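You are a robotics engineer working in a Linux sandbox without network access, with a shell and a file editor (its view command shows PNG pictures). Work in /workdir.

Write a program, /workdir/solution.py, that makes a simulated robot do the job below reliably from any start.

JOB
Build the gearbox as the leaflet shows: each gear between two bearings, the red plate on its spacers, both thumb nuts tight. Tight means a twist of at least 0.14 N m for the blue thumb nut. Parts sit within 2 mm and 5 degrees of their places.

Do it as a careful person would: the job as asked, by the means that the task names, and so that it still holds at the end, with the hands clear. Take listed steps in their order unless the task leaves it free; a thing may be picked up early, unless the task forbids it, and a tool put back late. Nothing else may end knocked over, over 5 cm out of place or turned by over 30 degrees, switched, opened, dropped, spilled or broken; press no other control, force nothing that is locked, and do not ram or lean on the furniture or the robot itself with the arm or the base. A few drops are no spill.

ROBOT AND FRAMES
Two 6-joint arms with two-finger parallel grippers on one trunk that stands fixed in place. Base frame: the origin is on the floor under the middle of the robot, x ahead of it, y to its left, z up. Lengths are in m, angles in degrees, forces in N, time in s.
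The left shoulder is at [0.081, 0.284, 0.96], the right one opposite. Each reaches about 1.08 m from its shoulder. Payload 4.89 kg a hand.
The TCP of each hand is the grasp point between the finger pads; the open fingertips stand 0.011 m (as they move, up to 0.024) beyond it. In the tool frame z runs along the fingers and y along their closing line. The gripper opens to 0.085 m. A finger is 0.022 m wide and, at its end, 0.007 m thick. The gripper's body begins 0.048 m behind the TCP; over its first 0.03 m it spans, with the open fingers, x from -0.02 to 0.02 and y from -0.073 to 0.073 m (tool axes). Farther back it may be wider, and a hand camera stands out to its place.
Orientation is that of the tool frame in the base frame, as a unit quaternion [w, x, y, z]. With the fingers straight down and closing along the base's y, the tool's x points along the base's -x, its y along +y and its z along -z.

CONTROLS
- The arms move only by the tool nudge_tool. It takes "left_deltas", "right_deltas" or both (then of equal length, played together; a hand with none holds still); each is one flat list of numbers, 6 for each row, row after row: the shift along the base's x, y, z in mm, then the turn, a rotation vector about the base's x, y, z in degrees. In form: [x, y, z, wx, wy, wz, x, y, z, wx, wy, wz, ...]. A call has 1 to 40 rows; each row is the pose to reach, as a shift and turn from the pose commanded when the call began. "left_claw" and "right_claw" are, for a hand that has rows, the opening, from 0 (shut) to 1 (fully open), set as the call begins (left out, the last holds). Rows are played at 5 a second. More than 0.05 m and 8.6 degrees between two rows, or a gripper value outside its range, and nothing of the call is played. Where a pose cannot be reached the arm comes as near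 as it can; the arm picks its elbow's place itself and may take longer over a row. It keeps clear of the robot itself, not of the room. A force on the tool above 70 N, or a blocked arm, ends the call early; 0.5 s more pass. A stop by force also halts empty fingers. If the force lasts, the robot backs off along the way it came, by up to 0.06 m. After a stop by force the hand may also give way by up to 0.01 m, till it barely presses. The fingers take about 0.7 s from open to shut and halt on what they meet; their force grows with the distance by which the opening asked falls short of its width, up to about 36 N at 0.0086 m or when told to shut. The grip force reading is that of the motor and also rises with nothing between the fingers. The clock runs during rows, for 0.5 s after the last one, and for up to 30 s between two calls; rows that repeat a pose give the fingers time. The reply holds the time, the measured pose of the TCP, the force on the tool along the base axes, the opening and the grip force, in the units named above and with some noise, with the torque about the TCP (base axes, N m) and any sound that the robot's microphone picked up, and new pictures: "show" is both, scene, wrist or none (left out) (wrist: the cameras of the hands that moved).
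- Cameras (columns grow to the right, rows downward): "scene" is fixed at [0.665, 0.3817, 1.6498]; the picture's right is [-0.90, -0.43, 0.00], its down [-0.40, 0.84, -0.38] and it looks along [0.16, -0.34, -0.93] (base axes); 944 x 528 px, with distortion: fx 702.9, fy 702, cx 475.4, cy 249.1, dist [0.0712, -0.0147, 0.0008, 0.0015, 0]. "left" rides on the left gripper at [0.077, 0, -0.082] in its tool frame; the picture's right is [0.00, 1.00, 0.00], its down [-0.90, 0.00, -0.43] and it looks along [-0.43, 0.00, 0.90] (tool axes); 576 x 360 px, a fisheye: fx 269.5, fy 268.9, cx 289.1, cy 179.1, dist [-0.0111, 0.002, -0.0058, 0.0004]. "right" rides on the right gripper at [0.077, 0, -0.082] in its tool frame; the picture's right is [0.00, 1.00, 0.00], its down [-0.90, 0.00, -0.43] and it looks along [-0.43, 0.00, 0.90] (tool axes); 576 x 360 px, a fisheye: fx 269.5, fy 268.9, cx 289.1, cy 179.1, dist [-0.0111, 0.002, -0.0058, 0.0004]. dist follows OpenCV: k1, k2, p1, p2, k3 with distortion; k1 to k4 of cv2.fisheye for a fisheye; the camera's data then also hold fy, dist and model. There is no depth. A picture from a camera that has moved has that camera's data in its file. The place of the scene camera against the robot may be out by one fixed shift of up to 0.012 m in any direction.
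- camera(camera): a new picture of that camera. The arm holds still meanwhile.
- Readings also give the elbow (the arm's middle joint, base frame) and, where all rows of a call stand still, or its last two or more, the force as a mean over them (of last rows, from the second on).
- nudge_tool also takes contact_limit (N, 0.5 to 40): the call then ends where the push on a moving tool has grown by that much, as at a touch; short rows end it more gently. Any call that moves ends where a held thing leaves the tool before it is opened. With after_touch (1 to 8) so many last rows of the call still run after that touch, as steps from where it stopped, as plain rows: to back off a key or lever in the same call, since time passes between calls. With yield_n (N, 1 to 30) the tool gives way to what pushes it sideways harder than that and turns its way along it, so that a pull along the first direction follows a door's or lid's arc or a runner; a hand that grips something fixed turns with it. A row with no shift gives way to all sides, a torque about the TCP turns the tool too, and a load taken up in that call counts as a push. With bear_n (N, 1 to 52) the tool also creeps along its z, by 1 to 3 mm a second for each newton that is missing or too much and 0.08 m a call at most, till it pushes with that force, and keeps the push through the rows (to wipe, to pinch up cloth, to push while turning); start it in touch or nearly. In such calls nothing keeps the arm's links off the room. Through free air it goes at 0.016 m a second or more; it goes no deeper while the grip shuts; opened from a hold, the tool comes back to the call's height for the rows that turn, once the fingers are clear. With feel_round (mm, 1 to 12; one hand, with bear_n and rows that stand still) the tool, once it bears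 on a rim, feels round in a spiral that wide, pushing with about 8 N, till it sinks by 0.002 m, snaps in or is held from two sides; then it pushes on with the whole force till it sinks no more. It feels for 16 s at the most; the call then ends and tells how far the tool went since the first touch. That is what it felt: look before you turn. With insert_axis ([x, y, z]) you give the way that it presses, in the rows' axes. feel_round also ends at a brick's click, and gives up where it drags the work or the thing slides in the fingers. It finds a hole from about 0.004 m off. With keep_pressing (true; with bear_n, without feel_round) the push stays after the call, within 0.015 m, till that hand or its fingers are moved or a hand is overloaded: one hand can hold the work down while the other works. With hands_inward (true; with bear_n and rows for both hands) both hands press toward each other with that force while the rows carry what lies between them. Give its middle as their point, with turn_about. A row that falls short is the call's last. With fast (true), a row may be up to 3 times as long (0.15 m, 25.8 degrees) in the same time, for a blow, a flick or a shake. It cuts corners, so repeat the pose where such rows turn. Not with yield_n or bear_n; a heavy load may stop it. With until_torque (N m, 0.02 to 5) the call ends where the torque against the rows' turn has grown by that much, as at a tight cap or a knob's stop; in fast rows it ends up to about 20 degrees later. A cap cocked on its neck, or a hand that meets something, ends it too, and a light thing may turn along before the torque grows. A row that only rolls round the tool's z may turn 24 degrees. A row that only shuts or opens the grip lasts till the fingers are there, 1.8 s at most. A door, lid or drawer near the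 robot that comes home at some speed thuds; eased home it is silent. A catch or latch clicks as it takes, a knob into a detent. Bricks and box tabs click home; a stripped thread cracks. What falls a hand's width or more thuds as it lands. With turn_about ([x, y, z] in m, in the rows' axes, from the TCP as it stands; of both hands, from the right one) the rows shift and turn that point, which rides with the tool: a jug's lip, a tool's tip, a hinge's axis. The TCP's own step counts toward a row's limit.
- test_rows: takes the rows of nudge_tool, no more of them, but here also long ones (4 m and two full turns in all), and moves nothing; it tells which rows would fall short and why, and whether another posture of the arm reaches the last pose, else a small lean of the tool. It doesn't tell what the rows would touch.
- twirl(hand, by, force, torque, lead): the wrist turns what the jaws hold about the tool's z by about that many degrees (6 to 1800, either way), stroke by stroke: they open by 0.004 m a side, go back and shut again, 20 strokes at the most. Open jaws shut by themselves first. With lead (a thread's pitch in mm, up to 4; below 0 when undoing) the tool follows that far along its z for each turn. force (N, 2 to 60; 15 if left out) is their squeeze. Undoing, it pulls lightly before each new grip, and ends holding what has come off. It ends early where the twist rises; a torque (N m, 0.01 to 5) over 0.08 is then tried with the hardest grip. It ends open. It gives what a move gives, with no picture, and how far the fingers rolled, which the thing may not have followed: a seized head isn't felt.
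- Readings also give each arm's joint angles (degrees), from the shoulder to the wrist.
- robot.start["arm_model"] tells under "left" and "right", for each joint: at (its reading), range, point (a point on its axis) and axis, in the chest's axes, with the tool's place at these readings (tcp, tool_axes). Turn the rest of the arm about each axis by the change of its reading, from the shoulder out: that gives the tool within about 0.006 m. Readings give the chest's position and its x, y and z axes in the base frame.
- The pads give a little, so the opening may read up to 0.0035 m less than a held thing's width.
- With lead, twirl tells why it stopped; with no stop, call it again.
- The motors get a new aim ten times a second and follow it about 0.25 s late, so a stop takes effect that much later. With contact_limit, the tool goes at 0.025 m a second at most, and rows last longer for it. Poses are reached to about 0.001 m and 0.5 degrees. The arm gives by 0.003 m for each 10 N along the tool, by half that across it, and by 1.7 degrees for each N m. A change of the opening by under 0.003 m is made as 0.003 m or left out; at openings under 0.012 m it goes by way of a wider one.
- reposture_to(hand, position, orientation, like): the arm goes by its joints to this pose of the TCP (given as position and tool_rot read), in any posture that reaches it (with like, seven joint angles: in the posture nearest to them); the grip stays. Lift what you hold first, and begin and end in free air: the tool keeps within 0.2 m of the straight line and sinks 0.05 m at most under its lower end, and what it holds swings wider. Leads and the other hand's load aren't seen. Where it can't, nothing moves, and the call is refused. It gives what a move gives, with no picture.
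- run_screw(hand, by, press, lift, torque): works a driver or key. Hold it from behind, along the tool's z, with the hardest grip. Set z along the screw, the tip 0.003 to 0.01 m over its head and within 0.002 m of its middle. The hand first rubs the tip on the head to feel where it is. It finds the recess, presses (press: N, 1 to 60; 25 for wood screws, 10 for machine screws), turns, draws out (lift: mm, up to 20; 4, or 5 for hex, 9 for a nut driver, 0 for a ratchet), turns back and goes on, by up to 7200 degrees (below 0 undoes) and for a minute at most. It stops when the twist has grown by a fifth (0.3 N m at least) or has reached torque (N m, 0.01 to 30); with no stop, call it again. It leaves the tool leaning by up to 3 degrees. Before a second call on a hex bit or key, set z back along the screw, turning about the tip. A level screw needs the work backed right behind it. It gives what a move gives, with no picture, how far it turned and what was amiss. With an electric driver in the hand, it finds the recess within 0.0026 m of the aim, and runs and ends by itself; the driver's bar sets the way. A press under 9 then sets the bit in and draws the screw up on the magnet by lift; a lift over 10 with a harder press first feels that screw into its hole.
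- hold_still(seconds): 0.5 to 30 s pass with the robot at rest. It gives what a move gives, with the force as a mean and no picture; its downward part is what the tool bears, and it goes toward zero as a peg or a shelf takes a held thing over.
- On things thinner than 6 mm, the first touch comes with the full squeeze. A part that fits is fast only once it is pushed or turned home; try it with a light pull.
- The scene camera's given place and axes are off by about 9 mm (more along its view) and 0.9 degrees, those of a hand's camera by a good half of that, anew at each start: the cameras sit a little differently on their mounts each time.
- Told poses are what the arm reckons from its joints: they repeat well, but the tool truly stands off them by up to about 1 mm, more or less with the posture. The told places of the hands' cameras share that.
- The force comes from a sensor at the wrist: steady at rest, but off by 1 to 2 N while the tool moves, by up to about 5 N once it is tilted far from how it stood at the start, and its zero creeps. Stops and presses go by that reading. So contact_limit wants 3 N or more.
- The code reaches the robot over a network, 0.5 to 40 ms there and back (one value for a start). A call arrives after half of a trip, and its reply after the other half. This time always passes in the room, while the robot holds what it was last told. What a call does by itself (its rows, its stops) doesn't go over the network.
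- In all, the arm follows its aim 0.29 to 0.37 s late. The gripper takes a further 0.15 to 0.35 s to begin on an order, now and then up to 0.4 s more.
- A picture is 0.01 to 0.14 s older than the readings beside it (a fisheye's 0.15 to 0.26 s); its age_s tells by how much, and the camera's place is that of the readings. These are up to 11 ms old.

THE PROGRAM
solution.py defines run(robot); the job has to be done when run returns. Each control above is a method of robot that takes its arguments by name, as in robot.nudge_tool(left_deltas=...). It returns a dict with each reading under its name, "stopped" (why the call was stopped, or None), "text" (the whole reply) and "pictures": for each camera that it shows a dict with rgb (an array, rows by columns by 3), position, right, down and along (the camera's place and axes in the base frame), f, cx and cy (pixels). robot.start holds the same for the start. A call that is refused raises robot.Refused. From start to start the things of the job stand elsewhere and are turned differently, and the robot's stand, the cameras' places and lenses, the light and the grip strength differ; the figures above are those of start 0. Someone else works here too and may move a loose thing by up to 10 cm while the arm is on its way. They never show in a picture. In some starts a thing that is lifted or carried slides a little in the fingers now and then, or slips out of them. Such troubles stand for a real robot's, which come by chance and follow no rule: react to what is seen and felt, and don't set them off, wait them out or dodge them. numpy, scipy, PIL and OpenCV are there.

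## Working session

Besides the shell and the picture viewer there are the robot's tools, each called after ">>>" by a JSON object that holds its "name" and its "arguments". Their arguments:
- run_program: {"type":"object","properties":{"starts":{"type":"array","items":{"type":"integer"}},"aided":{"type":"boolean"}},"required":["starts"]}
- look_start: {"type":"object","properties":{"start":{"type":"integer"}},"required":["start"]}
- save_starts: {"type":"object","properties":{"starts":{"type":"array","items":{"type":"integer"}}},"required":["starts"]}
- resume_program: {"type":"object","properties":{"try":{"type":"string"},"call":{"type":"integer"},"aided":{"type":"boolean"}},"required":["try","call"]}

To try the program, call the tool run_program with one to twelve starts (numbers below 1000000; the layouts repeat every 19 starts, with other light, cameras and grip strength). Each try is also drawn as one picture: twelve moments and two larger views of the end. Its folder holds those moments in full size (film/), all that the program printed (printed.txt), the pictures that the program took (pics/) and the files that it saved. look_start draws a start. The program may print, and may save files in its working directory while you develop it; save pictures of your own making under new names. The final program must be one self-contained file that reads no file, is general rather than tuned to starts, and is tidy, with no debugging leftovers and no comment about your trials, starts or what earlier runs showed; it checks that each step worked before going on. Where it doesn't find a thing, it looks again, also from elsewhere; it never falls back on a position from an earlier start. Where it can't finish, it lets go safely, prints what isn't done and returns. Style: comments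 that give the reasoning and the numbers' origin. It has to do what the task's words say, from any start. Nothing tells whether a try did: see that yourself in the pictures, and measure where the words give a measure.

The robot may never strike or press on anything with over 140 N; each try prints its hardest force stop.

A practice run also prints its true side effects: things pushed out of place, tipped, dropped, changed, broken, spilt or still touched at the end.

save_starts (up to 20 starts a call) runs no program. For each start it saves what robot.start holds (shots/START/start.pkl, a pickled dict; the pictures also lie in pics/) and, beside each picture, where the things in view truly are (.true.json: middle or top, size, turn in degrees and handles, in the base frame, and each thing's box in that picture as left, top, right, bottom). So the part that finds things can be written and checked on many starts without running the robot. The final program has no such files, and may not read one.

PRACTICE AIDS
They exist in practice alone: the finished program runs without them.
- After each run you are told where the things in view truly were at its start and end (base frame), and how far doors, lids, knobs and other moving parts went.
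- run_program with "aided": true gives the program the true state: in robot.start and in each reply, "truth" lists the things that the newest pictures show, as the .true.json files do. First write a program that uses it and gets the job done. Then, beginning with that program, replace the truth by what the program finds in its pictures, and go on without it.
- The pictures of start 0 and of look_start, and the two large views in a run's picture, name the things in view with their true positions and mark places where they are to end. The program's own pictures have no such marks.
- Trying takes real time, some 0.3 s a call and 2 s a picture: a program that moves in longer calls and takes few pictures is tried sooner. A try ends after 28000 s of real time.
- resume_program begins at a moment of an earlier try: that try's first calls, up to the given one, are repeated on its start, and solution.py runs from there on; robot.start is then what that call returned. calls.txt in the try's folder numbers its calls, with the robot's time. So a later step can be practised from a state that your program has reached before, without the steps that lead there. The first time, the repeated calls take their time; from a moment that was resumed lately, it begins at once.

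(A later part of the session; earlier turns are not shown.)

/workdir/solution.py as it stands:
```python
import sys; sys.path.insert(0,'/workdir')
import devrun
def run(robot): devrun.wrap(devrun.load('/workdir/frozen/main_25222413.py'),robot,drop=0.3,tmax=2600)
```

```bash
cd /workdir && sed -n 1,260p src/50_job.py
```

```text
# ---------------------------------------------------------------- the job

# The most distinct parts are looked for first; what they cover is then left out of the pictures.
SEARCH_ORDER = (SMALL_GEAR, LARGE_BEARING, NUT, SMALL_BEARING, LARGE_GEAR, SPACER, MEDIUM_GEAR)
# Where to try again, in mm along the tool's x and y, when a part lands on a rim.  The pads centre
# it along y, so x is the more doubtful; the chamfers take up about 1 mm.
PECKS = ((0, 0), (-1, 0), (1, 0), (0, 1), (0, -1), (-2, 0), (2, 0), (-1, 1), (-1, -1), (1, 1), (1, -1))
# Grip force (N) against the twist to tighten with (N m).  That is over the 0.14 asked for by
# more than the sensor's error, under the 0.009 for each newton at which the fingers slip, and
# well under the 0.35 at which the whole loose gearbox turns along.
TWISTS = (20, 30), (0.17, 0.22)
PITCH, THREAD = 1 * MM, 6 * MM  # the posts' thread, and how far a nut runs down it
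PATIENCE = 8  # troubles in a row, and a quarter of those in all, before giving up


class Job:
    def __init__(self, robot):
        self.arms = [Arm(robot, "right"), Arm(robot, "left")]  # the one last used comes first
        self.board = self.base = self.first_base = self.leaflet = None
        self.loose = []  # parts that lie about, as last seen
        self.doubts = []  # parts that a close look did not bear out
        self.placed, self.tightened = [], []  # steps
        self.surveys = self.troubles = 0
        self.underway = False  # a part has been picked up, and is not yet known to be anywhere

    # ------------------------------------------------------------ what is where

    def goal(self, step):
        return Thing(step.kind, self.base.point(mm(0, step.y, step.z)), self.base.frame)

    def built(self, but=None):
        return [self.goal(step) for step in self.placed if step is not but]

    def ground(self):
        """What a loose part can rest on."""
        return Terrain(self.board, [self.base, *self.built()])

    def terrain(self, but=None):
        fixtures = Thing(FIXTURES, self.board.centre, self.board.frame)
        leaflet = self.leaflet or Thing(UNSEEN_LEAFLET, self.board.point(mm(165, 0, -8)), self.board.frame)
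        return Terrain(self.board, [fixtures, leaflet, self.base, *self.built(),
                                    *(part for part in self.loose if part is not but)])

    # ------------------------------------------------------------ getting about

    def route(self, arm, place, frame):
        """Stops to above a pose.  The other arm first makes room."""
        if arm is not self.arms[0]:
            self.park(self.arms[0])
            self.arms.reverse()
        return arm.route(self.terrain(), place, frame)

    def park(self, arm):
        """Back over the table's edge on its own side, clear of the other arm's work."""
        place = np.array([0.52, 0.35 * arm.side, 1.03])
        arm.go(*(arm.route(self.terrain(), place, DOWN) if self.base else [(place, DOWN)]))

    def view(self, arm, target, yaws, **options):
        """A picture of target from the first of the yaws that can be reached, in a list; or none."""
        pose = arm.viewpoint(self.terrain(), target, yaws, **options)
        opening = None if arm.held else FULL_OPENING
        return [arm.look(*self.route(arm, *pose), opening=opening)] if pose else []

    def side_view(self, arm, target, yaw, **options):
        """The same from a quarter turn round, whichever way the wrist has more room."""
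        pan = arm.posture(target, DOWN)[0]
        yaws = sorted((yaw - np.pi / 2, yaw + np.pi / 2), key=lambda y: abs(wrap(y - pan)))
        return self.view(arm, target, yaws, **options)

    def lift(self, arm, **options):
        arm.go(arm.lifted(arm.place, arm.frame, Terrain(self.board, []).floor), **options)

    def release(self, arm, opening):
        arm.grip(opening)
        arm.held = None
        self.lift(arm)

    # ------------------------------------------------------------ getting ready

    def prepare(self):
        """Find the board and the base plate, and calibrate both hands on that."""
        self.park(self.arms[1])
        arm = self.arms[0]
        for x, y in (0.72, -0.03), (0.70, -0.15), (0.66, 0.08):  # 0.35 m up, the camera sees it all
            view = arm.look((np.array([x, y, 1.02]), DOWN), opening=FULL_OPENING)
            self.board, _ = find_flat(view, BOARD, np.array([0.8, 0, BOARD_TOP]), (0.15, 0.25),
                                      np.arange(-30, 31, 1.5) * DEG, 3 * MM)
            self.base, score = find_flat(view, BASE, self.board.centre + BASE_THICKNESS * UP,
                                         (0.17, 0.25), np.arange(0, 360, 4) * DEG, 2 * MM)
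            try:
                if score < 0.2:
                    raise Trouble("the base plate is not in sight")
                self.base = self.first_base = self.calibrate(arm)
                break
            except Trouble as trouble:
                print("looking again:", trouble)
        else:
            raise Trouble("the base plate was not found")
        self.board, _ = find_flat(view, BOARD, np.r_[self.board.centre[:2], self.base.centre[2] - BASE_THICKNESS],
                                  (0.05, 0.05), yaw_of(self.board.frame) + np.arange(-3, 4) * DEG, 3 * MM)
        other = self.arms[1]
        self.persist(lambda: other.correct(self.base.centre - self.calibrate(other).centre))

    def calibrate(self, arm):
        """Calibrate the arm's camera.  Returns the base plate as that arm measures it."""
        target, quarter = self.base.centre, arm.side * np.pi / 2
        views = (self.view(arm, target, [-quarter], slant=20 * DEG)
                 + self.view(arm, target, [0.0], tilt=24 * DEG)
                 + self.view(arm, target, [quarter], slant=20 * DEG))
        told = arm.camera_at, arm.camera_axes
        base = calibrate(arm, views, self.base, felt=False)
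        # Pictures leave the height a millimetre in doubt, so the shut fingers feel for it,
        # on a bare strip beside the pockets.
        frame = tool_frame(yaw_of(base.frame) % np.pi - np.pi / 2)
        spot = min((base.point(mm(x, y, 0)) for x in (-27, 27) for y in (-45, 45)),
                   key=lambda spot: np.linalg.norm(spot - arm.shoulder)) + tip_reach(0) * UP
        arm.go(*self.route(arm, spot, frame), opening=0)
        arm.ease(spot + 8 * MM * UP, frame)
        rise = arm.feel(spot, frame)
        self.lift(arm)
        if abs(rise) > 3.5 * MM:
            raise Trouble("the base plate was not felt where it was seen")
        arm.camera_at, arm.camera_axes = told
        return calibrate(arm, views, Thing(BASE, base.centre + rise * UP, base.frame), felt=True)

    # ------------------------------------------------------------ looking

    def survey(self):
        """Photograph the board and its surroundings, each time from another side, and list the parts."""
        yaw = (0, 50, -50)[self.surveys % 3] * DEG
        self.surveys += 1
        views = []
        for arm in list(self.arms):
            for x, y in (-130, 80), (0, 80), (120, 80), (120, 240), (0, 240), (-130, 240):
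                views += self.view(arm, self.board.point(mm(x, y * arm.side, 0)), [yaw, 0.0],
                                   distance=0.22, slant=12 * DEG)
        self.recognise(views)

    def recognise(self, views):
        wanted = collections.Counter(step.kind for step in STEPS if step not in self.placed)
        self.board = Thing(BOARD, *refine(views, BOARD, self.board.centre, self.board.frame, FLAT))
        self.leaflet = self.leaflet or self.find_leaflet(views)
        self.loose = []
        if wanted[PLATE]:
            finds = [find_flat(view, PLATE, self.board.centre + 17 * MM * UP, (0.2, 0.25),
                               np.arange(0, 360, 6) * DEG, 3 * MM)[0]
                     for view in nearest_views(views, self.board.centre)]
            plate = max(finds, key=lambda find: match(views, PLATE, find.centre, find.frame))
            self.loose.append(Thing(PLATE, *refine(views, PLATE, plate.centre, plate.frame, LEVEL)))
        parts = [*self.built(), *self.loose]
        for kind in filter(wanted.get, SEARCH_ORDER):
            for view in views:
                view.erase(parts)
            parts = self.search(views, kind, wanted[kind])
            self.loose += parts

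    def find_leaflet(self, views):
        """The leaflet behind the board, or None.  A dropped part may roll up to its foot."""
        around, finds = self.board.point(mm(235, 0, -8)), []
        for view in nearest_views(views, around):
            foot, _ = find_flat(view, LEAFLET_FOOT, around, (0.08, 0.16),
                                yaw_of(self.board.frame) + np.arange(-18, 19) * DEG, 3 * MM)
            pose = refine(views, LEAFLET, foot.centre, foot.frame, FLAT, (8, 8, 6, 4, 3, 2, 1.5, 1))
            finds.append(Thing(LEAFLET, *pose))
        return max((find for find in finds if find.quality(views) > 0.55),
                   key=lambda find: find.quality(views), default=None)

    def search(self, views, kind, count):
        """The likeliest parts of a kind, on the board or up to 14 cm off it."""
        table = self.board.point(MM * grid(range(-210, 271, 60), range(-390, 391, 60), [-8]))
        # Dropped on the gearbox, it may be caught at any height and angle.
        stack = self.base.point(MM * grid((-30, 30), range(-90, 91, 60), range(-4, 41, 4)))
        bare, finds = Terrain(self.board, []), []
        printed = Terrain(self.board, [self.leaflet] if self.leaflet else [])  # it shows parts too
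        for frames, middles, ground in ((UPRIGHT, table, self.ground()), (LYING[:12], table, self.ground()),
                                        (UPRIGHT + leaning(40, 8) + LYING[:12:2], stack, bare)):
            spots = (spot for spot in candidates(views, kind, frames, middles, ground)
                     if printed.height(spot) < self.board.centre[2] + MM)
            for spot in itertools.islice(spots, count + 2):
                part, quality = locate(nearest_views(views, spot), kind, spot)
                doubt = 0.25 * sum(map(part.is_like, self.doubts)) + 0.1 * (tilt_of(part.frame) > 60 * DEG)
                finds.append((part, quality - doubt))
            best = {}
            for part, quality in sorted(finds, key=lambda find: -find[1]):
                if quality > 0.4 and len(best) < count and not any(map(part.is_like, best)):
                    best[part] = quality
            if sum(quality > 0.75 for quality in best.values()) == count:
                break
        return list(best)

    def inspect(self, arm, part, yaw):
        """Measure a part from two sides, last from where it will be gripped."""
        views = self.side_view(arm, part.centre, yaw) + self.view(arm, part.centre, [yaw, 0.0])
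        if not views:
            raise Trouble(f"the {part.kind.name} can't be looked at")
        if part.kind is PLATE:
            yaws = yaw_of(part.frame) + (np.arange(-6, 7, 2)[:, None] + [0, 180]).ravel() * DEG
            seen, _ = find_flat(views[-1], PLATE, part.centre, (0.02, 0.02), yaws, MM)
            seen = Thing(PLATE, *refine(views, PLATE, seen.centre, seen.frame, FREE))
            if tilt_of(seen.frame) < 2 * DEG:
                seen.frame = turn(yaw_of(seen.frame) * UP)
        else:
            seen, _ = locate(views, part.kind, part.floor())
            # What it rests on tells its height better than the pictures do.
            hover = seen.floor()[2] - self.ground().height(seen.centre)
            if abs(hover) < 1.5 * MM:
                seen.centre[2] -= hover
        if seen.quality(views) < 0.6 or seen.quality(views[-1:]) < 0.3:
            self.doubts.append(part)
            raise Trouble(f"the {part.kind.name} is not where it was seen")
        return seen

    def track_base(self, arm, view):
        """The base plate lies loose, so it is measured anew before each part goes on: in this
        view, or else in one from higher up, where it is also searched for farther off."""
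        covered = any(step.kind is PLATE for step in self.placed)
        marks, whole = (PLATE, PLATE) if covered else (BASE_MARKS, BASE)
        rise = covered * PLATE_TOP * MM * UP
        cover = [part for part in self.built() if part.kind is NUT or not covered]

        def fit(view, centre, frame):
            view = view.without(cover + ([arm.in_hand()] if arm.held else []))
            seen = Thing(marks, *refine([view], marks, centre, frame, FLAT))
            return seen if seen.quality([view]) > 0.5 else None

        was = self.base.centre + rise, self.base.frame
        seen = fit(view, *was)
        for view in [] if seen else self.view(arm, was[0], [0.0], distance=0.24, slant=12 * DEG):
            yaws = yaw_of(self.base.frame) + np.arange(-40, 41, 2) * DEG
            rough, _ = find_flat(view, whole, was[0], (0.11, 0.11), yaws, 1.5 * MM)
            seen = fit(view, *was) or fit(view, rough.centre, rough.frame)
        if not seen:
            raise Trouble("the base plate is not seen")
        self.base = Thing(BASE, seen.centre - rise, seen.frame)

    def resight(self, arm, frame):
        """Track the base plate in a picture of its own, with the hand turned like frame."""
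        for view in self.view(arm, self.base.centre + 20 * MM * UP, [yaw_and_swing(frame)[0], 0.0]):
            self.track_base(arm, view)

    def is_home(self, step):
        """Whether a part is in its place.  A second view is taken before saying no."""
        if step.kind in (SPACER, NUT):  # hard to see on a post, but plain to feel
            arm, stance = self.upright_stance(step)
            self.reach_for(arm, stance)
            there = arm.grips(step.kind)
            self.release(arm, stance.opening)
            return there
        arm = self.arms[0]
        yaw, views = yaw_and_swing(arm.frame)[0], []
        for second in False, True:
            target = self.goal(step).centre
            more = self.side_view(arm, target, yaw) if second else self.view(arm, target, [yaw, 0.0])
            if more and step in self.placed:
                self.track_base(arm, more[0])
            goal, views = self.goal(step), views + more
            seen = Thing(step.kind, *refine(views, step.kind, goal.centre, goal.frame,
                                            FREE[:3] if len(views) > 1 else SLIDING))
            if seen.quality(views) > 0.5 and np.linalg.norm(seen.centre - goal.centre) < 2 * MM:
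                return True
```

```bash
cd /workdir && sed -n 260,490p src/50_job.py; cat devrun.py mkdev.sh build.sh
```

```text
                return True
        return False

    # ------------------------------------------------------------ handling

    def plan(self, step, part):
        """Straight to its place if one grip can do that.  Else to a free spot for a new grip:
        upright or, failing that, lying."""
        terrain = self.terrain(but=part)
        plan = best_plan(self.arms, terrain, step, part, [self.goal(step)], True)
        for frames in () if part.kind is PLATE else (UPRIGHT, LYING[::6]):
            plan = plan or best_plan(self.arms, terrain, step, part,
                                     self.rests(part.kind, frames, terrain), False)
        return plan

    def rests(self, kind, frames, terrain):
        """Where a part can be put aside.  The red plate goes back on its rails."""
        if kind is PLATE:
            return [Thing(PLATE, self.board.point(mm(-85, 0, 17)), self.base.frame)]
        return [Thing(kind, spot + kind.rest_height(frame[:, 2]) * UP, frame)
                for spot in free_spots(self.arms, terrain, self.board) for frame in frames]

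    def choose(self, step):
        """A part for this step and a plan for it, after a survey if none is known.  One that has
        fallen on the base plate comes first, as it is in the way; then the handiest."""
        if not any(part.kind is step.kind for part in self.loose):
            self.survey()
        parts = [part for part in self.loose if part.kind is step.kind]
        plans = [(plan, part) for part in parts for plan in [self.plan(step, part)] if plan]
        if not plans:
            self.doubts += parts
            raise Trouble(f"no {step.kind.name} was found that can be gripped")
        return min(plans, key=lambda pair: (
            np.any(np.abs((pair[1].centre - self.base.centre) @ self.base.frame)[:2] > mm(40, 95)),
            not pair[0].final, pair[0].cost))

    def upright_stance(self, step):
        """An arm and a pose to grip a part on a post, with the hand as upright as it can be."""
        terrain = Terrain(self.board, [self.base, *self.built(but=step)])
        for lean in (0,) if step.kind is NUT else (0, -15, -30):
            hold = hold_for(step.kind, lean * DEG, *step.grips[0])
            arm, stance = min(((arm, best_stance(arm, terrain, hold, self.goal(step), mm(10)))
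                               for arm in self.arms), key=lambda pair: pair[1].cost + 0.5 * (pair[0] is not self.arms[0]))
            if stance is not NOWHERE:
                return arm, stance
        raise Trouble(f"the {step.kind.name}'s place is out of reach")

    def reach_for(self, arm, stance):
        """Come straight down to the pose and shut the fingers there."""
        arm.go(*self.route(arm, stance.place, stance.frame), opening=stance.opening)
        arm.ease(stance.place, stance.frame)
        arm.go((stance.place, stance.frame), opening=0, settle=2)

    def pick(self, plan, part):
        arm, stance = plan.arm, plan.pick
        self.reach_for(arm, stance)
        if not arm.grips(part.kind):
            self.release(arm, stance.opening)
            raise Trouble(f"the fingers did not close on the {part.kind.name}")
        arm.held, self.underway = plan.hold, True
        self.loose.remove(part)
        arm.ease(stance.place + 15 * MM * UP, stance.frame)  # gently off a stand or peg

    def check_hold(self, arm, view):
        """Make sure that the part is still as it was gripped.  Pictures of a well held part are
        off by up to 1.3 mm and 8 degrees."""
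        kind, expected = arm.held.kind, arm.in_hand()
        if not arm.grips(kind):
            raise Trouble(f"the {kind.name} slipped out of the fingers")
        seen = locate_held(view, expected)
        if seen.quality([view]) > 0.45 and (np.linalg.norm(seen.centre - expected.centre) > 2 * MM
                                            or np.linalg.norm(turn_between(seen.frame, expected.frame)) > 11 * DEG):
            arm.held = Thing(kind, (seen.centre - arm.place) @ arm.frame, arm.frame.T @ seen.frame)
            raise Trouble(f"the {kind.name} slid in the fingers")

    def fit(self, plan, step):
        """Take the held part to its place and let it down until it is felt to be home."""
        arm, put = plan.arm, plan.put
        view = arm.look(*self.route(arm, put.place, put.frame))
        self.check_hold(arm, view)
        if step.kind is not PLATE:  # which hides the base plate
            self.track_base(arm, view)
        frame = self.base.frame @ plan.goal.frame.T @ put.frame
        home = self.goal(step).centre - frame @ arm.held.centre
        if np.linalg.norm((home - arm.place)[:2]) > 4 * MM:
            arm.go(*self.route(arm, home, frame))
        for x, y in PECKS:
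            place = home + (x * np.cross(frame[:, 1], UP) + y * frame[:, 1]) * MM
            arm.ease(place + (step.engage + 4) * MM * UP, frame)
            short = arm.feel(place, frame)
            if short < -4 * MM or not arm.grips(step.kind):
                break
            if short < max(step.slack * MM, put.early + 1.2 * MM):
                return self.release(arm, put.opening)
        raise Trouble(f"the {step.kind.name} did not go in")

    def set_down(self, arm, put, rest):
        arm.go(*self.route(arm, put.place, put.frame))
        arm.feel(put.place, put.frame)
        self.loose.append(rest)
        self.release(arm, put.opening)

    def put_aside(self, arm):
        """Stand the held part on a free spot; or, if that can't be done, lay it down as it hangs."""
        terrain = self.terrain()
        put, rest = min(((best_stance(arm, terrain, arm.held, rest, mm(7), mm(0, 2, 5, 12)), rest)
                         for rest in self.rests(arm.held.kind, UPRIGHT, terrain)), key=lambda pair: pair[0].cost)
        if put is NOWHERE:
            put = Stance(0, rest.centre - arm.frame @ arm.held.centre, arm.frame, arm.opening + 7 * MM, 0)
        self.set_down(arm, put, rest)

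    def recover(self):
        """Empty the hand and raise it."""
        arm = self.arms[0]
        if arm.held:
            arm.grip(0)
            if arm.grips(arm.held.kind):
                self.lift(arm, step=5 * MM)
                return self.put_aside(arm)
        self.release(arm, arm.opening + 7 * MM)

    def persist(self, action):
        """Do something; after trouble start it again, trusting nothing that was seen before."""
        for attempt in range(PATIENCE):
            try:
                if attempt:
                    self.recover()
                    self.loose = []
                return action()
            except Trouble as trouble:
                print("trouble:", trouble)
                self.troubles += 1
                if self.troubles > 4 * PATIENCE:
                    break
        raise Trouble("it failed too often")

    # ------------------------------------------------------------ the steps

    def place(self, step):
        """Fetch a part and fit it, with new grips on the way if need be."""
        if self.underway:  # the last try may have shifted the base plate, or dropped the part home
            if step.kind is not PLATE:
                self.resight(self.arms[0], DOWN)
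            if self.is_home(step):
                self.underway = False
                return self.placed.append(step)
        for _ in range(4):
            plan, part = self.choose(step)
            if step.kind is PLATE:
                self.resight(plan.arm, plan.put.frame)
            seen = self.inspect(plan.arm, part, yaw_and_swing(plan.pick.frame)[0])
            self.loose[self.loose.index(part)] = seen
            plan = self.plan(step, seen)
            if not plan:
                raise Trouble(f"the {step.kind.name} can't be gripped as it lies")
            self.pick(plan, seen)
            if plan.final:
                break
            self.set_down(plan.arm, plan.put, plan.goal)
        else:
            raise Trouble(f"no grip takes the {step.kind.name} to its place")
        self.fit(plan, step)
        self.placed.append(step)
        if step.kind is not NUT and not self.is_home(step):  # a nut is felt for when it is tightened
            self.placed.remove(step)
            raise Trouble(f"the {step.kind.name} is not in its place")
        self.underway = False

    def grip_nut(self, step):
        """Grip a nut on its post with the hand upright.  Returns the arm, and how far the nut
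        still is from the plate, which the shut fingers first feel on its top."""
        arm, stance = self.upright_stance(step)
        offset = stance.place - self.goal(step).centre
        self.resight(arm, stance.frame)
        # The fingers drag the loose gearbox onto their axis, so they aim towards where it first stood.
        centre = self.goal(step).centre
        centre += np.clip(self.first_base.point(mm(0, step.y, step.z)) - centre, -1.5 * MM, 1.5 * MM)
        top = centre + (NUT.half + tip_reach(0)) * UP
        arm.go(*self.route(arm, top, stance.frame), opening=0)
        rise = arm.feel(top, stance.frame)
        self.lift(arm)
        self.reach_for(arm, stance._replace(place=centre + offset + rise * UP))
        if not arm.grips(NUT):
            self.placed.remove(step)
            raise Trouble("the thumb nut is not on its post")
        return arm, THREAD + rise

    def tighten(self, step):
        """Screw a nut down.  It counts as tight when it is felt to be on the plate and then
        stands the twist once more."""
        stiff = False
        for _ in range(4):
            arm, left = self.grip_nut(step)
            down, twist = left < 1.5 * MM, float(np.interp(arm.squeeze, *TWISTS))
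            if stiff and not down:  # it jammed on its way: back it off by a turn
                arm.screw(-1, PITCH)
            stiff = arm.screw(max(left / PITCH, 0) + 0.2, PITCH, torque=twist)
            self.lift(arm)
            if down and stiff:
                return self.tightened.append(step)
        raise Trouble("the thumb nut did not screw down")

    def undone(self):
        """What is left to do, in order: a method and its step."""
        return ([(self.place, step) for step in STEPS if step not in self.placed]
                + [(self.tighten, step) for step in STEPS if step.kind is NUT and step not in self.tightened])

    def advance(self):
        method, step = self.undone()[0]
        method(step)


def run(robot):
    job = Job(robot)
    try:
        job.prepare()
        while job.undone():
            job.persist(job.advance)
    except Trouble as trouble:
        print("giving up:", trouble)
    try:
        if job.undone() and job.base:
            job.recover()
        job.park(job.arms[0])
    except Trouble as trouble:
        print("the hand could not be taken clear:", trouble)
    undone = [f"{method.__name__} {step.kind.name}" for method, step in job.undone()]
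    print("not done: " + ", ".join(undone) if undone else "the gearbox is built")
"""dev wrapper: logs views and events around main.Job"""
import sys,pickle,time,inspect,numpy as np,cv2,importlib.util,os,shutil
def load(path):
    spec=importlib.util.spec_from_file_location('main',path);M=importlib.util.module_from_spec(spec);sys.modules['main']=M;spec.loader.exec_module(M);return M
def T3(t): return (t.kind.name,t.centre.copy(),t.frame.copy())
class Stop(Exception): pass
def wrap(M,robot,stop_after=None,patience=8,drop=0,tmax=2400,until=None,only=None):
    np.set_printoptions(suppress=True,linewidth=200)
    M.PATIENCE=patience;MM=M.MM;DEG=M.DEG;log=open('log.pkl','wb');ev=open('events.txt','w');S=dict(n=0,job=None,truth={})
    def E(*a):
        t=S['job'].arms[0].reply['t'] if S['job'] else 0
        if t>tmax and a[0]!='PRINT': raise Stop
        print('%d %.0f'%(S['n'],t),*a,file=ev,flush=True)
    oc=M.Arm._call
    def _call(self,control,**o):
        r=oc(self,control,**o);S['n']+=1
        ex=[l for l in self.reply['text'].split('\n') if not l.startswith(('t:','left','right','chest','stops so far')) and 'changed by as much' not in l]
        if ex or 'hand' in o: E('  call',self.name,[x[:160] for x in ex],np.round(self.place,4),self.reply[self.name+'_wrist_torque'] if 'hand' in o else '')
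        return r
    M.Arm._call=_call
    ol=M.Arm.look
    def look(self,*a,**k):
        v=ol(self,*a,**k);j=S['job'];pic=dict(self.reply['pictures'][self.name]);pic['rgb']=cv2.imencode('.png',pic['rgb'])[1]
        tag=[f.function for f in inspect.stack(0) if f.function in('prepare','calibrate','survey','inspect','fit','is_home','tighten','place','set_down','track_base','resight')][0]
        v.n=S['n']
        pickle.dump(dict(n=S['n'],tag=tag,hand=self.name,picture=pic,place=self.place.copy(),frame=self.frame.copy(),opening=self.opening,offset=self.offset.copy(),
            mount=(self.camera_at,self.camera_axes),held=self.held and T3(self.held),base=j.base and T3(j.base),board=j.board and T3(j.board),placed=[M.STEPS.index(s) for s in j.placed],
            loose=[T3(t) for t in j.loose],truth=self.reply.get('truth')),log);log.flush()
        return v
    M.Arm.look=look
    def err(th,reply):
        T=[t for t in reply.get('truth') or [] if t['name'].split()[-1]==th.kind.name.split()[-1] or th.kind.name=='spacer' and 'spacer' in t['name']]
        if not T: return ''
        t=min(T,key=lambda t:np.linalg.norm(t['centre']-th.centre));return 'err %s tilt %s'%(np.round((th.centre-t['centre'])/MM,1),t['tilt'])
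    def hook(cls,name,after):
        o=getattr(cls,name)
        def f(self,*a,**k):
            r=o(self,*a,**k);x=after(self,r,*a,**k);return r if x is None else x
        setattr(cls,name,f)
    oi=M.Job.__init__
    def init(self,r): oi(self,r);S['job']=self
    M.Job.__init__=init
    hook(M.Job,'calibrate',lambda s,r,arm:E('cal',arm.name,np.round(r.centre/MM,2),'yaw %.2f'%(M.yaw_of(r.frame)/DEG),np.round(arm.camera_at/MM,1)))
    def sv(s,r):
        E('survey','; '.join('%s %s %.0f'%(''.join(w[0] for w in t.kind.name.split()),np.round(t.centre/MM).astype(int),M.tilt_of(t.frame)/DEG) for t in s.loose))
        if stop_after=='survey': raise Stop
    hook(M.Job,'survey',sv)
    hook(M.Job,'inspect',lambda s,r,arm,part,yaw:E('inspect',arm.name,r.kind.name,np.round(r.centre/MM,1),'tilt %.1f'%(M.tilt_of(r.frame)/DEG),'moved',np.round((r.centre-part.centre)/MM,1),err(r,arm.reply)))
    hook(M.Job,'pick',lambda s,r,plan,part:E('pick',plan.arm.name,'grip %.0f'%plan.arm.reply[plan.arm.name+'_grip_force'],'lean %.0f'%(np.arcsin(np.clip(plan.hold.frame[0,2],-1,1))/DEG),'cost %.1f'%plan.cost,plan.final,'gap',plan.arm.opening))
    hook(M.Arm,'feel',lambda s,r,place,frame:E(' feel %.1f'%(r/MM),'lat',np.round((s.place-place)[:2]/MM,1),s.reply[s.name+'_ft_force'],'' if s.reply['stopped'] else 'NO TOUCH'))
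    olh=M.locate_held
    def lh(view,part):
        r=olh(view,part);E(' held',np.round((r.centre-part.centre)@view.frame/MM,1),'%.1f'%(M.turn_between(part.frame,r.frame)@view.frame[:,1]/DEG),'q %.2f/%.2f'%(r.quality([view]),part.quality([view])),err(part,view.arm.reply));return r
    M.locate_held=lh
    ot=M.Job.track_base
    def tb(s,arm,view):
        b=s.base;r=ot(s,arm,view);E(' base',np.round((s.base.centre-b.centre)[:2]/MM,2),np.round(s.base.centre[:2]/MM,2),'yaw %.2f'%(M.yaw_of(s.base.frame)/DEG),'LOST' if s.base is b else '');return r
    M.Job.track_base=tb
    def ih(s,r,step):
        E('home',step.kind.name,step.y,step.z,r,err(s.goal(step),s.arms[0].reply))
    hook(M.Job,'is_home',ih)
    rng=np.random.default_rng(int(robot.start['pictures']['right']['rgb'].sum()))
    of=M.Job.fit
    def fit(s,plan,step):
        if rng.random()<drop and (only is None or step.kind.name in only):
            arm=plan.arm;poses=[];last=(arm.place,arm.frame)
            for stop in s.route(arm,plan.put.place,plan.put.frame): poses+=[last]*bool(poses)+arm.leg(last,stop,.045);last=stop
            poses+=[last];k=rng.integers(min(2,len(poses)-1),len(poses))
            arm.go(*s.route(arm,*poses[k]));E('LETGO',step.kind.name,np.round(arm.in_hand().centre/MM))
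            arm.move(poses[min(k+3,len(poses)-1)],opening=arm.opening+.008,settle=2)
            raise M.Trouble('let go on purpose')
        return of(s,plan,step)
    M.Job.fit=fit
    oa=M.Job.advance
    def adv(s):
        if until and len(s.placed)>=until: raise Stop
        return oa(s)
    M.Job.advance=adv
    M.print=lambda *a:(E('PRINT',*a),print('[%d]'%S['n'],*a))
    t0=time.time()
    try: M.run(robot)
    except Stop: pass
    print('real %.0f s, sim %.0f s'%(time.time()-t0,S['job'].arms[0].reply['t']))
#!/bin/bash
# usage: mkdev.sh "wrap options"
cd /workdir; ./build.sh || exit 1; mkdir -p frozen; f=frozen/main_$(date +%d%H%M%S).py; cp main.py $f
cat > solution.py <<EOF
import sys; sys.path.insert(0,'/workdir')
import devrun
def run(robot): devrun.wrap(devrun.load('/workdir/$f'),robot,$1)
EOF
#!/bin/bash
cd /workdir; cat src/*.py > main.py; python3 -c "import main"
```

```bash
cd /workdir && cat t_mg.py t_close.py t_home.py t_drops.py logs.py dropset.py; tail -60 drops_a.txt
```

```text
from dropset import *
import copy
want=sys.argv[1];K=KINDS[{'mg':'medium gear','sg':'small gear'}[want]]
def se(r,cue,w): return [(r,9,16,cue,w),(r,-16,-9,cue,w)]
MODELS={'mg':{
 'old':None,
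 'a':Round("medium gear",(18.5,6),[(21.2,-6,6,BUSY,-1),(19.3,-6,6,ANY,1),*se(4,BUSY,-1)],[(1.8,16,LIGHT,1.5),(6,6,LIGHT,1),(6.3,6,BUSY,-1),(17,6,BUSY,1),(18.7,6,ANY,1)],.42,stub=(4,-16,16)),
 'b':Round("medium gear",(18.5,6),[(21.2,-6,6,BUSY,-1),(19.5,-6,6,ANY,.5),*se(3.8,BUSY,-1),*se(3.8,LIGHT,1)],[(1.8,16,LIGHT,2),(6,6,LIGHT,2),(6.3,6,BUSY,-1),(5.5,9,WARM,-1),(17,6,BUSY,1)],.42,stub=(4,-16,16)),
 'c':Round("medium gear",(18.5,6),[(21.2,-6,6,BUSY,-.7),(19.5,-6,6,ANY,.7),(20.3,-6,6,LIGHT,.4),*se(3.8,LIGHT,1.5)],[(1.8,16,LIGHT,2),(1.8,16,WARM,1),(6,6,LIGHT,2),(6.3,6,BUSY,-1),(17,6,BUSY,1),(18.7,6,ANY,.5)],.42,stub=(4,-16,16)),
 },'sg':{'old':None,
 'a':Round("small gear",(13.5,6),[(14.2,-6,6,WARM,-1),*se(4,BUSY,-.5)],[(1.8,16,LIGHT,1),(6.1,7.5,WARM,1)],.74,stub=(4,-16,16)),
 'b':Round("small gear",(13.5,6),[(14.2,-6,6,WARM,-1),*se(3.8,LIGHT,.4)],[(1.8,16,LIGHT,.6),(5.8,6.5,WARM,1)],.72,stub=(4,-16,16)),
 'c':Round("small gear",(13.5,6),[(14.2,-6,6,WARM,-1),*se(4,BUSY,-.4)],[(1.8,16,LIGHT,.6),(5.8,6.5,WARM,1)],.72,stub=(4,-16,16))}}[want]
old=dict(K.__dict__)
for name,D,j,t,k,others in cases(['*']):
    if k is not K: continue
    V=[view(r) for r in D['survey']];j.leaflet=j.find_leaflet(V)
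    for v in V: v.erase([*j.built(),*[o for o in others if o.kind is PLATE or SEARCH_ORDER.index(o.kind)<SEARCH_ORDER.index(k)]])
    c=tc(t);line='%-16s tilt %3d'%(name,t['tilt'])
    for mn in sys.argv[2:]:
        K.__dict__.update(MODELS[mn].__dict__ if MODELS[mn] else old)
        Q=[];ol=M.locate
        def loc(*a):
            p,q=ol(*a);Q.append((p,q));return p,q
        M.locate=loc;F=j.search(V,k,1);M.locate=ol
        near=[(p,q) for p,q in Q if np.linalg.norm(p.centre-c)<.012];false=max([(q,tilt_of(p.frame)/DEG) for p,q in Q if np.linalg.norm(p.centre-c)>=.012],default=(0,0))
        if near:
            p,q=max(near,key=lambda a:a[1]);line+=' |%s %.2f e%.1f d%3d x%.2f/%2d'%(mn,q,np.linalg.norm(p.centre-c)/MM,tilt_of(p.frame)/DEG-min(t['tilt'],180-t['tilt']),*false)
        else: line+=' |%s MISSED          x%.2f/%2d'%(mn,*false)
    print(line,flush=True)
# two-view close-up accuracy on the 19-layout dataset and nut poses of run 012
import data,pickle,sys
from logs import *
MT=pickle.load(open('mounts.pkl','rb'));R={}
for k in range(19):
    T,b,V,_=data.views(k,M,MT[k]);g=Terrain(Thing(BOARD,b,np.eye(3)),[])
    for t in T:
        kind=kind_of(M,t['name'])
        if not kind or kind.name.split()[-1][:3]+kind.name[0] not in sys.argv[1:]: continue
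        vs=[v for v in V if isinstance(v.tag,tuple) and list(v.tag[1])==list(t['centre'])]
        if not vs: continue
        vs=vs if len(vs)>1 else vs+[v for v in nearest_views([v for v in V if v.hand==vs[0].hand and v not in vs],np.array(t['centre']),1)]
        p,q=locate(vs,kind,np.array(t['centre'])+[.002,-.001,0],g)
        e=(p.centre-t['centre'])/MM-(kind is NUT)*2*UP
        R.setdefault(kind.name,[]).append((*e,np.degrees(np.arccos(np.clip(p.frame[2,2] if kind is NUT else abs(p.frame[2,2]),-1,1)))-t['tilt'],q,min(p.quality([v]) for v in vs)))
for n,r in R.items():
    r=np.array(r);print(n,len(r),'mean',np.round(r.mean(0),2),'sd',np.round(r.std(0),2),'max',np.round(abs(r[:,:4]).max(0),1),'minq',np.round(r[:,4:].min(0),2))
# is_home quality where the part is there (True) or its place is empty
from logs import *
import sys
R={}
for d in sys.argv[1:]:
    for r in records(d):
        if r['tag']!='is_home' or not r['placed']: continue
        v=view(r);j=job_at(r);n=r['placed'][-1]
        for i,st in enumerate(STEPS):
            if st.kind in(SPACER,NUT) or i<n or i>n+3: continue
            g=j.goal(st)
            if np.linalg.norm(g.centre-j.goal(STEPS[n]).centre)>.05: continue
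            s=Thing(st.kind,*refine([v],st.kind,g.centre,g.frame,SLIDING));e=np.linalg.norm(s.centre-g.centre)/MM
            R.setdefault((st.kind.name,st.z,i==n),[]).append((s.quality([v]),e))
for k,r in sorted(R.items()):
    r=np.array(r);print(k,len(r),'q %.2f..%.2f'%(r[:,0].min(),r[:,0].max()),'off max %.1f'%r[:,1].max() if k[2] else '')
from dropset import *
out={}
for name,D,j,t,k,others in cases(sys.argv[1:] or ['*']):
    t0=time.time();V=[view(r) for r in D['survey']]
    j.leaflet=j.find_leaflet(V)
    for v in V: v.erase([*j.built(),*[o for o in others if o.kind is PLATE or SEARCH_ORDER.index(o.kind)<SEARCH_ORDER.index(k)]])
    Q=[];ol=M.locate
    def loc(*a):
        p,q=ol(*a);Q.append((p,q));return p,q
    M.locate=loc;count=sum(s.kind is k and s not in j.placed for s in STEPS);F=j.search(V,k,count);M.locate=ol
    c=tc(t);rel=(c-j.base.centre)@j.base.frame/MM
    near=[(p,q) for p,q in Q if np.linalg.norm(p.centre-c)<.012];false=max([q for p,q in Q if not any(np.linalg.norm(p.centre-o)<.012 for o in [c]+[o.centre for o in others if o.kind is k])],default=0)
    line='%-16s %-3s %-16s tilt %3d %s'%(name,short(k),np.round(rel).astype(int),t['tilt'],'BASE' if abs(rel[0])<45 and abs(rel[1])<100 else '    ')
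    if near:
        p,q=max(near,key=lambda a:a[1]);ti=tilt_of(p.frame)/DEG if k.either_way else np.arccos(p.frame[2,2])/DEG;tt=min(t['tilt'],180-t['tilt']) if k.either_way else t['tilt']
        line+=' q %.2f err %.1f dtilt %3d %s false %.2f'%(q,np.linalg.norm(p.centre-c)/MM,ti-tt,'listed' if p in F else 'LOST  ',false)
        j.loose=others+[p];st=[s for s in STEPS if s.kind is k and s not in j.placed][0];pl=j.plan(st,p)
        line+=' plan '+('%.1f %s'%(pl.cost,pl.final) if pl else 'NONE');out[name,t['name']]=(p.centre,p.frame)
    else: line+=' MISSED false %.2f'%false
    print(line,'%.0fs'%(time.time()-t0),flush=True)
pickle.dump(out,open('drops_found.pkl','wb'))
import pickle,glob,json,numpy as np,cv2
import main as M
from main import *
from data import sheet,draw,kind_of
KINDS={k.name:k for k in(SMALL_BEARING,LARGE_BEARING,SMALL_GEAR,MEDIUM_GEAR,LARGE_GEAR,SPACER,NUT,PLATE,BASE,BOARD)}
def records(d):
    f=open(glob.glob(f'/workdir/runs/{d}')[0]+'/log.pkl','rb')
    while True:
        try: yield pickle.load(f)
        except Exception: return
class FA: pass
def view(r):
    a=FA();a.place,a.frame,a.opening=r['place'],r['frame'],r['opening'];a.camera_at,a.camera_axes=r['mount']
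    p=dict(r['picture']);p['rgb']=cv2.imdecode(p['rgb'],1);v=View(p,a);v.r=r;return v
def thing(t): return Thing(KINDS[t[0]],t[1],t[2])
def job_at(r):
    j=Job.__new__(Job);j.base=thing(r['base']);j.board=thing(r['board']);j.placed=[STEPS[i] for i in r['placed']];j.doubts=[];j.leaflet=None;j.loose=[thing(t) for t in r['loose']];return j
def first_survey(d):
    out=[]
    for r in records(d):
        if r['tag']=='survey': out.append(r)
        elif out: break
    return out[:12]
def truth_of(rs):
    T={}
    for r in rs:
        for t in r['truth'] or []: T[(t['name'],tuple(t['centre']))]=t
    return list(T.values())
def start_truth(d):
    k=int(d.split('start')[1])%19;T={}
    for f in glob.glob(f'/workdir/shots/{k}/pics/*.true.json'):
        for t in json.load(open(f))['things']: T[(t['name'],tuple(t['centre']))]=t
    return list(T.values())
from logs import *
import sys,time
class R: pass
rob=R();rob.start=pickle.load(open('/workdir/shots/1/start.pkl','rb'))
def kind_by(t): return PLATE if 'top plate' in t['name'] else kind_of(M,t['name'])
def tc(t):
    k=kind_by(t);return np.array(t['centre'])+(mm(0,0,2)*np.cos(t['tilt']*DEG) if k is NUT else mm(0,0,4.5) if k is PLATE else 0)
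def cases(pats):
    for f in sorted(sum((glob.glob('/workdir/drops/'+p+'.pkl') for p in pats),[])):
        D=pickle.load(open(f,'rb'));j=job_at(D['survey'][-1]);j.arms=[Arm(rob,'right'),Arm(rob,'left')]
        for t in D['new']:
            k=kind_by(t);others=[]
            for u in D['truth']:
                ku=kind_by(u)
                if ku and u is not t and not(u['name']==t['name'] and u['centre']==t['centre']):
                    th=Thing(ku,tc(u),turn(UP*(u['yaw']+90)*DEG))
                    if not any(b.kind is ku and np.linalg.norm(b.centre-th.centre)<.004 for b in j.built()) and not any(th.is_like(o) for o in others): others.append(th)
            yield f.split('/')[-1][:-4],D,j,t,k,others
def short(k): return ''.join(w[0] for w in k.name.split())
024_start27_055  sb  [-160  183   -4] tilt   0      q 0.85 err 2.5 dtilt   0 listed false 0.37 plan 1.3 True 3s
024_start28_058  sb  [-21  40   7]    tilt  15 BASE q 0.96 err 1.0 dtilt   1 listed false 0.27 plan 1.2 True 2s
024_start28_150  lb  [ -33 -147   -4] tilt   0      q 1.03 err 1.2 dtilt   0 listed false 0.47 plan 0.2 True 2s
024_start6_069   sb  [-76 197  -4]    tilt   0      q 0.94 err 1.0 dtilt   0 listed false 0.36 plan 1.0 True 3s
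024_start6_160   sb  [-30  87   2]    tilt  41 BASE q 0.79 err 1.2 dtilt   0 listed false 0.45 plan 3.4 True 3s
026_start10_059  sb  [-96 142  -4]    tilt   0      q 0.98 err 1.1 dtilt   0 listed false 0.19 plan 0.9 True 2s
026_start10_086  sb  [-19  94   1]    tilt  33 BASE q 0.89 err 1.4 dtilt   0 listed false 0.37 plan 2.7 True 2s
026_start10_152  sg  [-13 160   6]    tilt  90      q 0.69 err 1.0 dtilt   0 listed false 0.33 plan 9.3 True 11s
026_start10_180  sg  [-23 141   5]    tilt  46      q 0.78 err 0.6 dtilt   0 listed false 0.38 plan 3.5 True 3s
026_start10_208  sg  [-83  12   6]    tilt  90      q 0.54 err 0.9 dtilt   0 listed false 0.36 plan 12.4 True 11s
026_start11_071  sb  [-2 44  8]       tilt  21 BASE MISSED false 0.35 2s
026_start11_111  sg  [ 39 199   9]    tilt   0      q 1.01 err 0.4 dtilt   0 listed false 0.25 plan 2.3 True 2s
026_start12_075  sb  [-18  86   4]    tilt   0 BASE q 0.86 err 0.8 dtilt   0 listed false 0.44 plan 1.3 True 3s
026_start12_208  sb  [-15 136  -4]    tilt   0      q 0.84 err 1.2 dtilt   0 listed false 0.26 plan 0.8 True 3s
026_start12_253  s   [ -78 -234    6] tilt   0      q 1.04 err 1.0 dtilt   0 listed false 0.54 plan 3.2 True 2s
026_start12_348  tn  [74 63 -3]       tilt 180      q 0.88 err 1.3 dtilt   0 listed false 0.34 plan NONE 5s
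026_start1_114   mg  [63 20  7]       tilt 146      q 0.62 err 1.5 dtilt   2 listed false 0.57 plan 1.2 True 15s
026_start1_168   lg  [ 91 -45   8]    tilt 154      q 0.77 err 2.2 dtilt   0 listed false 0.19 plan 4.3 True 4s
026_start1_168   tn  [ 81 -25   1]    tilt   0      q 0.56 err 2.7 dtilt  58 listed false 0.45 plan NONE 17s
026_start1_208   lb  [ -28 -191   -4] tilt   0      q 0.98 err 0.6 dtilt   0 listed false 0.45 plan 0.2 True 2s
026_start1_236   lb  [  7 -69  14]    tilt  90 BASE q 0.48 err 1.1 dtilt   0 LOST   false 0.32 plan 6.6 True 9s
026_start2_070   sb  [ 11 222  -4]    tilt   0      q 0.94 err 0.5 dtilt   0 listed false 0.32 plan 1.3 True 2s
026_start2_166   sb  [-106  153   -4] tilt   0      q 0.91 err 1.0 dtilt   0 listed false 0.47 plan 1.5 True 2s
026_start2_289   tn  [62 13  1]       tilt   0      q 1.03 err 0.5 dtilt   0 listed false 0.42 plan 2.4 True 6s
026_start3_085   sb  [-29 112  -4]    tilt   0      q 0.94 err 1.4 dtilt   0 listed false 0.45 plan 1.4 True 2s
026_start3_138   sg  [ 15 100   8]    tilt   0 BASE q 0.97 err 1.6 dtilt   0 listed false 0.20 plan 1.6 True 2s
026_start3_188   lb  [  14 -159   -4] tilt   0      q 1.07 err 1.1 dtilt   0 listed false 0.23 plan 0.2 True 2s
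026_start3_243   sb  [-63  49  -4]    tilt   0      q 0.93 err 1.1 dtilt   0 listed false 0.47 plan 1.2 True 2s
026_start4_097   mg  [35 95 10]       tilt  49 BASE MISSED false 0.77 12s
026_start4_191   lg  [  80 -105    9] tilt 154      q 1.02 err 1.2 dtilt   0 listed false 0.33 plan 4.0 True 4s
026_start4_232   lb  [ -4 -61  24]    tilt  13 BASE MISSED false 0.47 10s
026_start5_071   sb  [-101  210   -4] tilt   0      q 0.94 err 0.6 dtilt   0 listed false 0.36 plan 0.9 True 2s
026_start5_110   mg  [21 36 17]       tilt  49 BASE MISSED false 0.70 14s
026_start6_072   sb  [-36  85   1]    tilt  32 BASE q 0.94 err 1.1 dtilt   0 listed false 0.41 plan 1.3 True 4s
026_start6_192   sb  [ 0 12 33]       tilt  30 BASE MISSED false 0.40 10s
026_start6_220   sb  [-37 222  -4]    tilt   0      q 0.84 err 0.6 dtilt   0 listed false 0.34 plan 0.3 False 11s
026_start6_272   sb  [-75 129  -4]    tilt   0      q 1.01 err 0.2 dtilt   0 listed false 0.50 plan 1.2 True 2s
026_start6_333   s   [ -50 -116    6] tilt   0      q 0.98 err 0.5 dtilt   0 listed false 0.43 plan 3.2 True 2s
026_start6_369   s   [ 6 67  7]       tilt  91 BASE MISSED false 0.51 6s
026_start6_395   s   [13 64  7]       tilt  90 BASE MISSED false 0.66 6s
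026_start7_047   lb  [-13 -58   6]    tilt  11 BASE q 0.89 err 1.3 dtilt -11 listed false 0.28 plan 1.1 True 3s
026_start7_072   lb  [-25 -80   4]    tilt   0 BASE q 0.92 err 1.1 dtilt   0 listed false 0.39 plan 1.0 True 2s
026_start7_111   sb  [-55  89  -4]    tilt   0      q 0.98 err 0.7 dtilt   0 listed false 0.30 plan 1.0 True 2s
026_start7_164   mg  [69 19  7]       tilt 146      q 0.46 err 9.1 dtilt -34 LOST   false 0.61 plan 2.5 True 14s
026_start7_164   tn  [91 42  1]       tilt   0      q 0.70 err 0.5 dtilt   0 listed false 0.53 plan 3.9 True 18s
026_start7_252   mg  [100  26   7]    tilt  34      q 0.65 err 1.3 dtilt   0 listed false 0.72 plan 0.6 True 14s
026_start7_252   tn  [104  56   3]    tilt  90      q 0.65 err 1.6 dtilt   0 listed false 0.52 plan NONE 19s
026_start8_047   lb  [   9 -156   -4] tilt   0      q 1.06 err 1.1 dtilt   0 listed false 0.47 plan 1.0 True 2s
026_start8_099   sb  [-14 102  -4]    tilt   0      q 1.03 err 1.1 dtilt   0 listed false 0.46 plan 4.5 True 2s
026_start8_140   mg  [28 93  8]       tilt   0 BASE q 0.92 err 0.8 dtilt   0 listed false 0.51 plan 0.5 True 3s
026_start8_181   sg  [ 16 178   6]    tilt  90      q 0.72 err 1.3 dtilt   0 listed false 0.45 plan 6.6 True 11s
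026_start8_310   s   [-69 -87  -2]    tilt  90      q 1.05 err 1.0 dtilt   0 listed false 0.53 plan 14.1 True 8s
026_start8_436   tn  [60 12  1]       tilt   0      q 1.06 err 1.5 dtilt   0 listed false 0.36 plan 0.9 True 5s
026_start9_088   sg  [ 11 175   5]    tilt  46      q 0.89 err 1.5 dtilt   0 listed false 0.33 plan 1.9 True 3s
026_start9_116   sg  [ 24 127   6]    tilt  90      q 0.64 err 1.1 dtilt   0 listed false 0.41 plan 11.9 True 11s
026_start9_186   sb  [-52 114  -4]    tilt   0      q 1.03 err 0.5 dtilt   0 listed false 0.29 plan 1.2 True 2s
026_start9_213   sb  [-1 20 33]       tilt  43 BASE MISSED false 0.41 8s
026_start9_245   sb  [-135  139   -4] tilt   0      q 1.00 err 0.8 dtilt   0 listed false 0.53 plan 0.0 False 8s
026_start9_296   sb  [-75 180  -4]    tilt   0      q 1.01 err 0.6 dtilt   0 listed false 0.44 plan 0.0 False 8s
026_start9_323   sb  [-87  52   1]    tilt 150      q 0.75 err 0.5 dtilt  -2 listed false 0.46 plan NONE 10s
```

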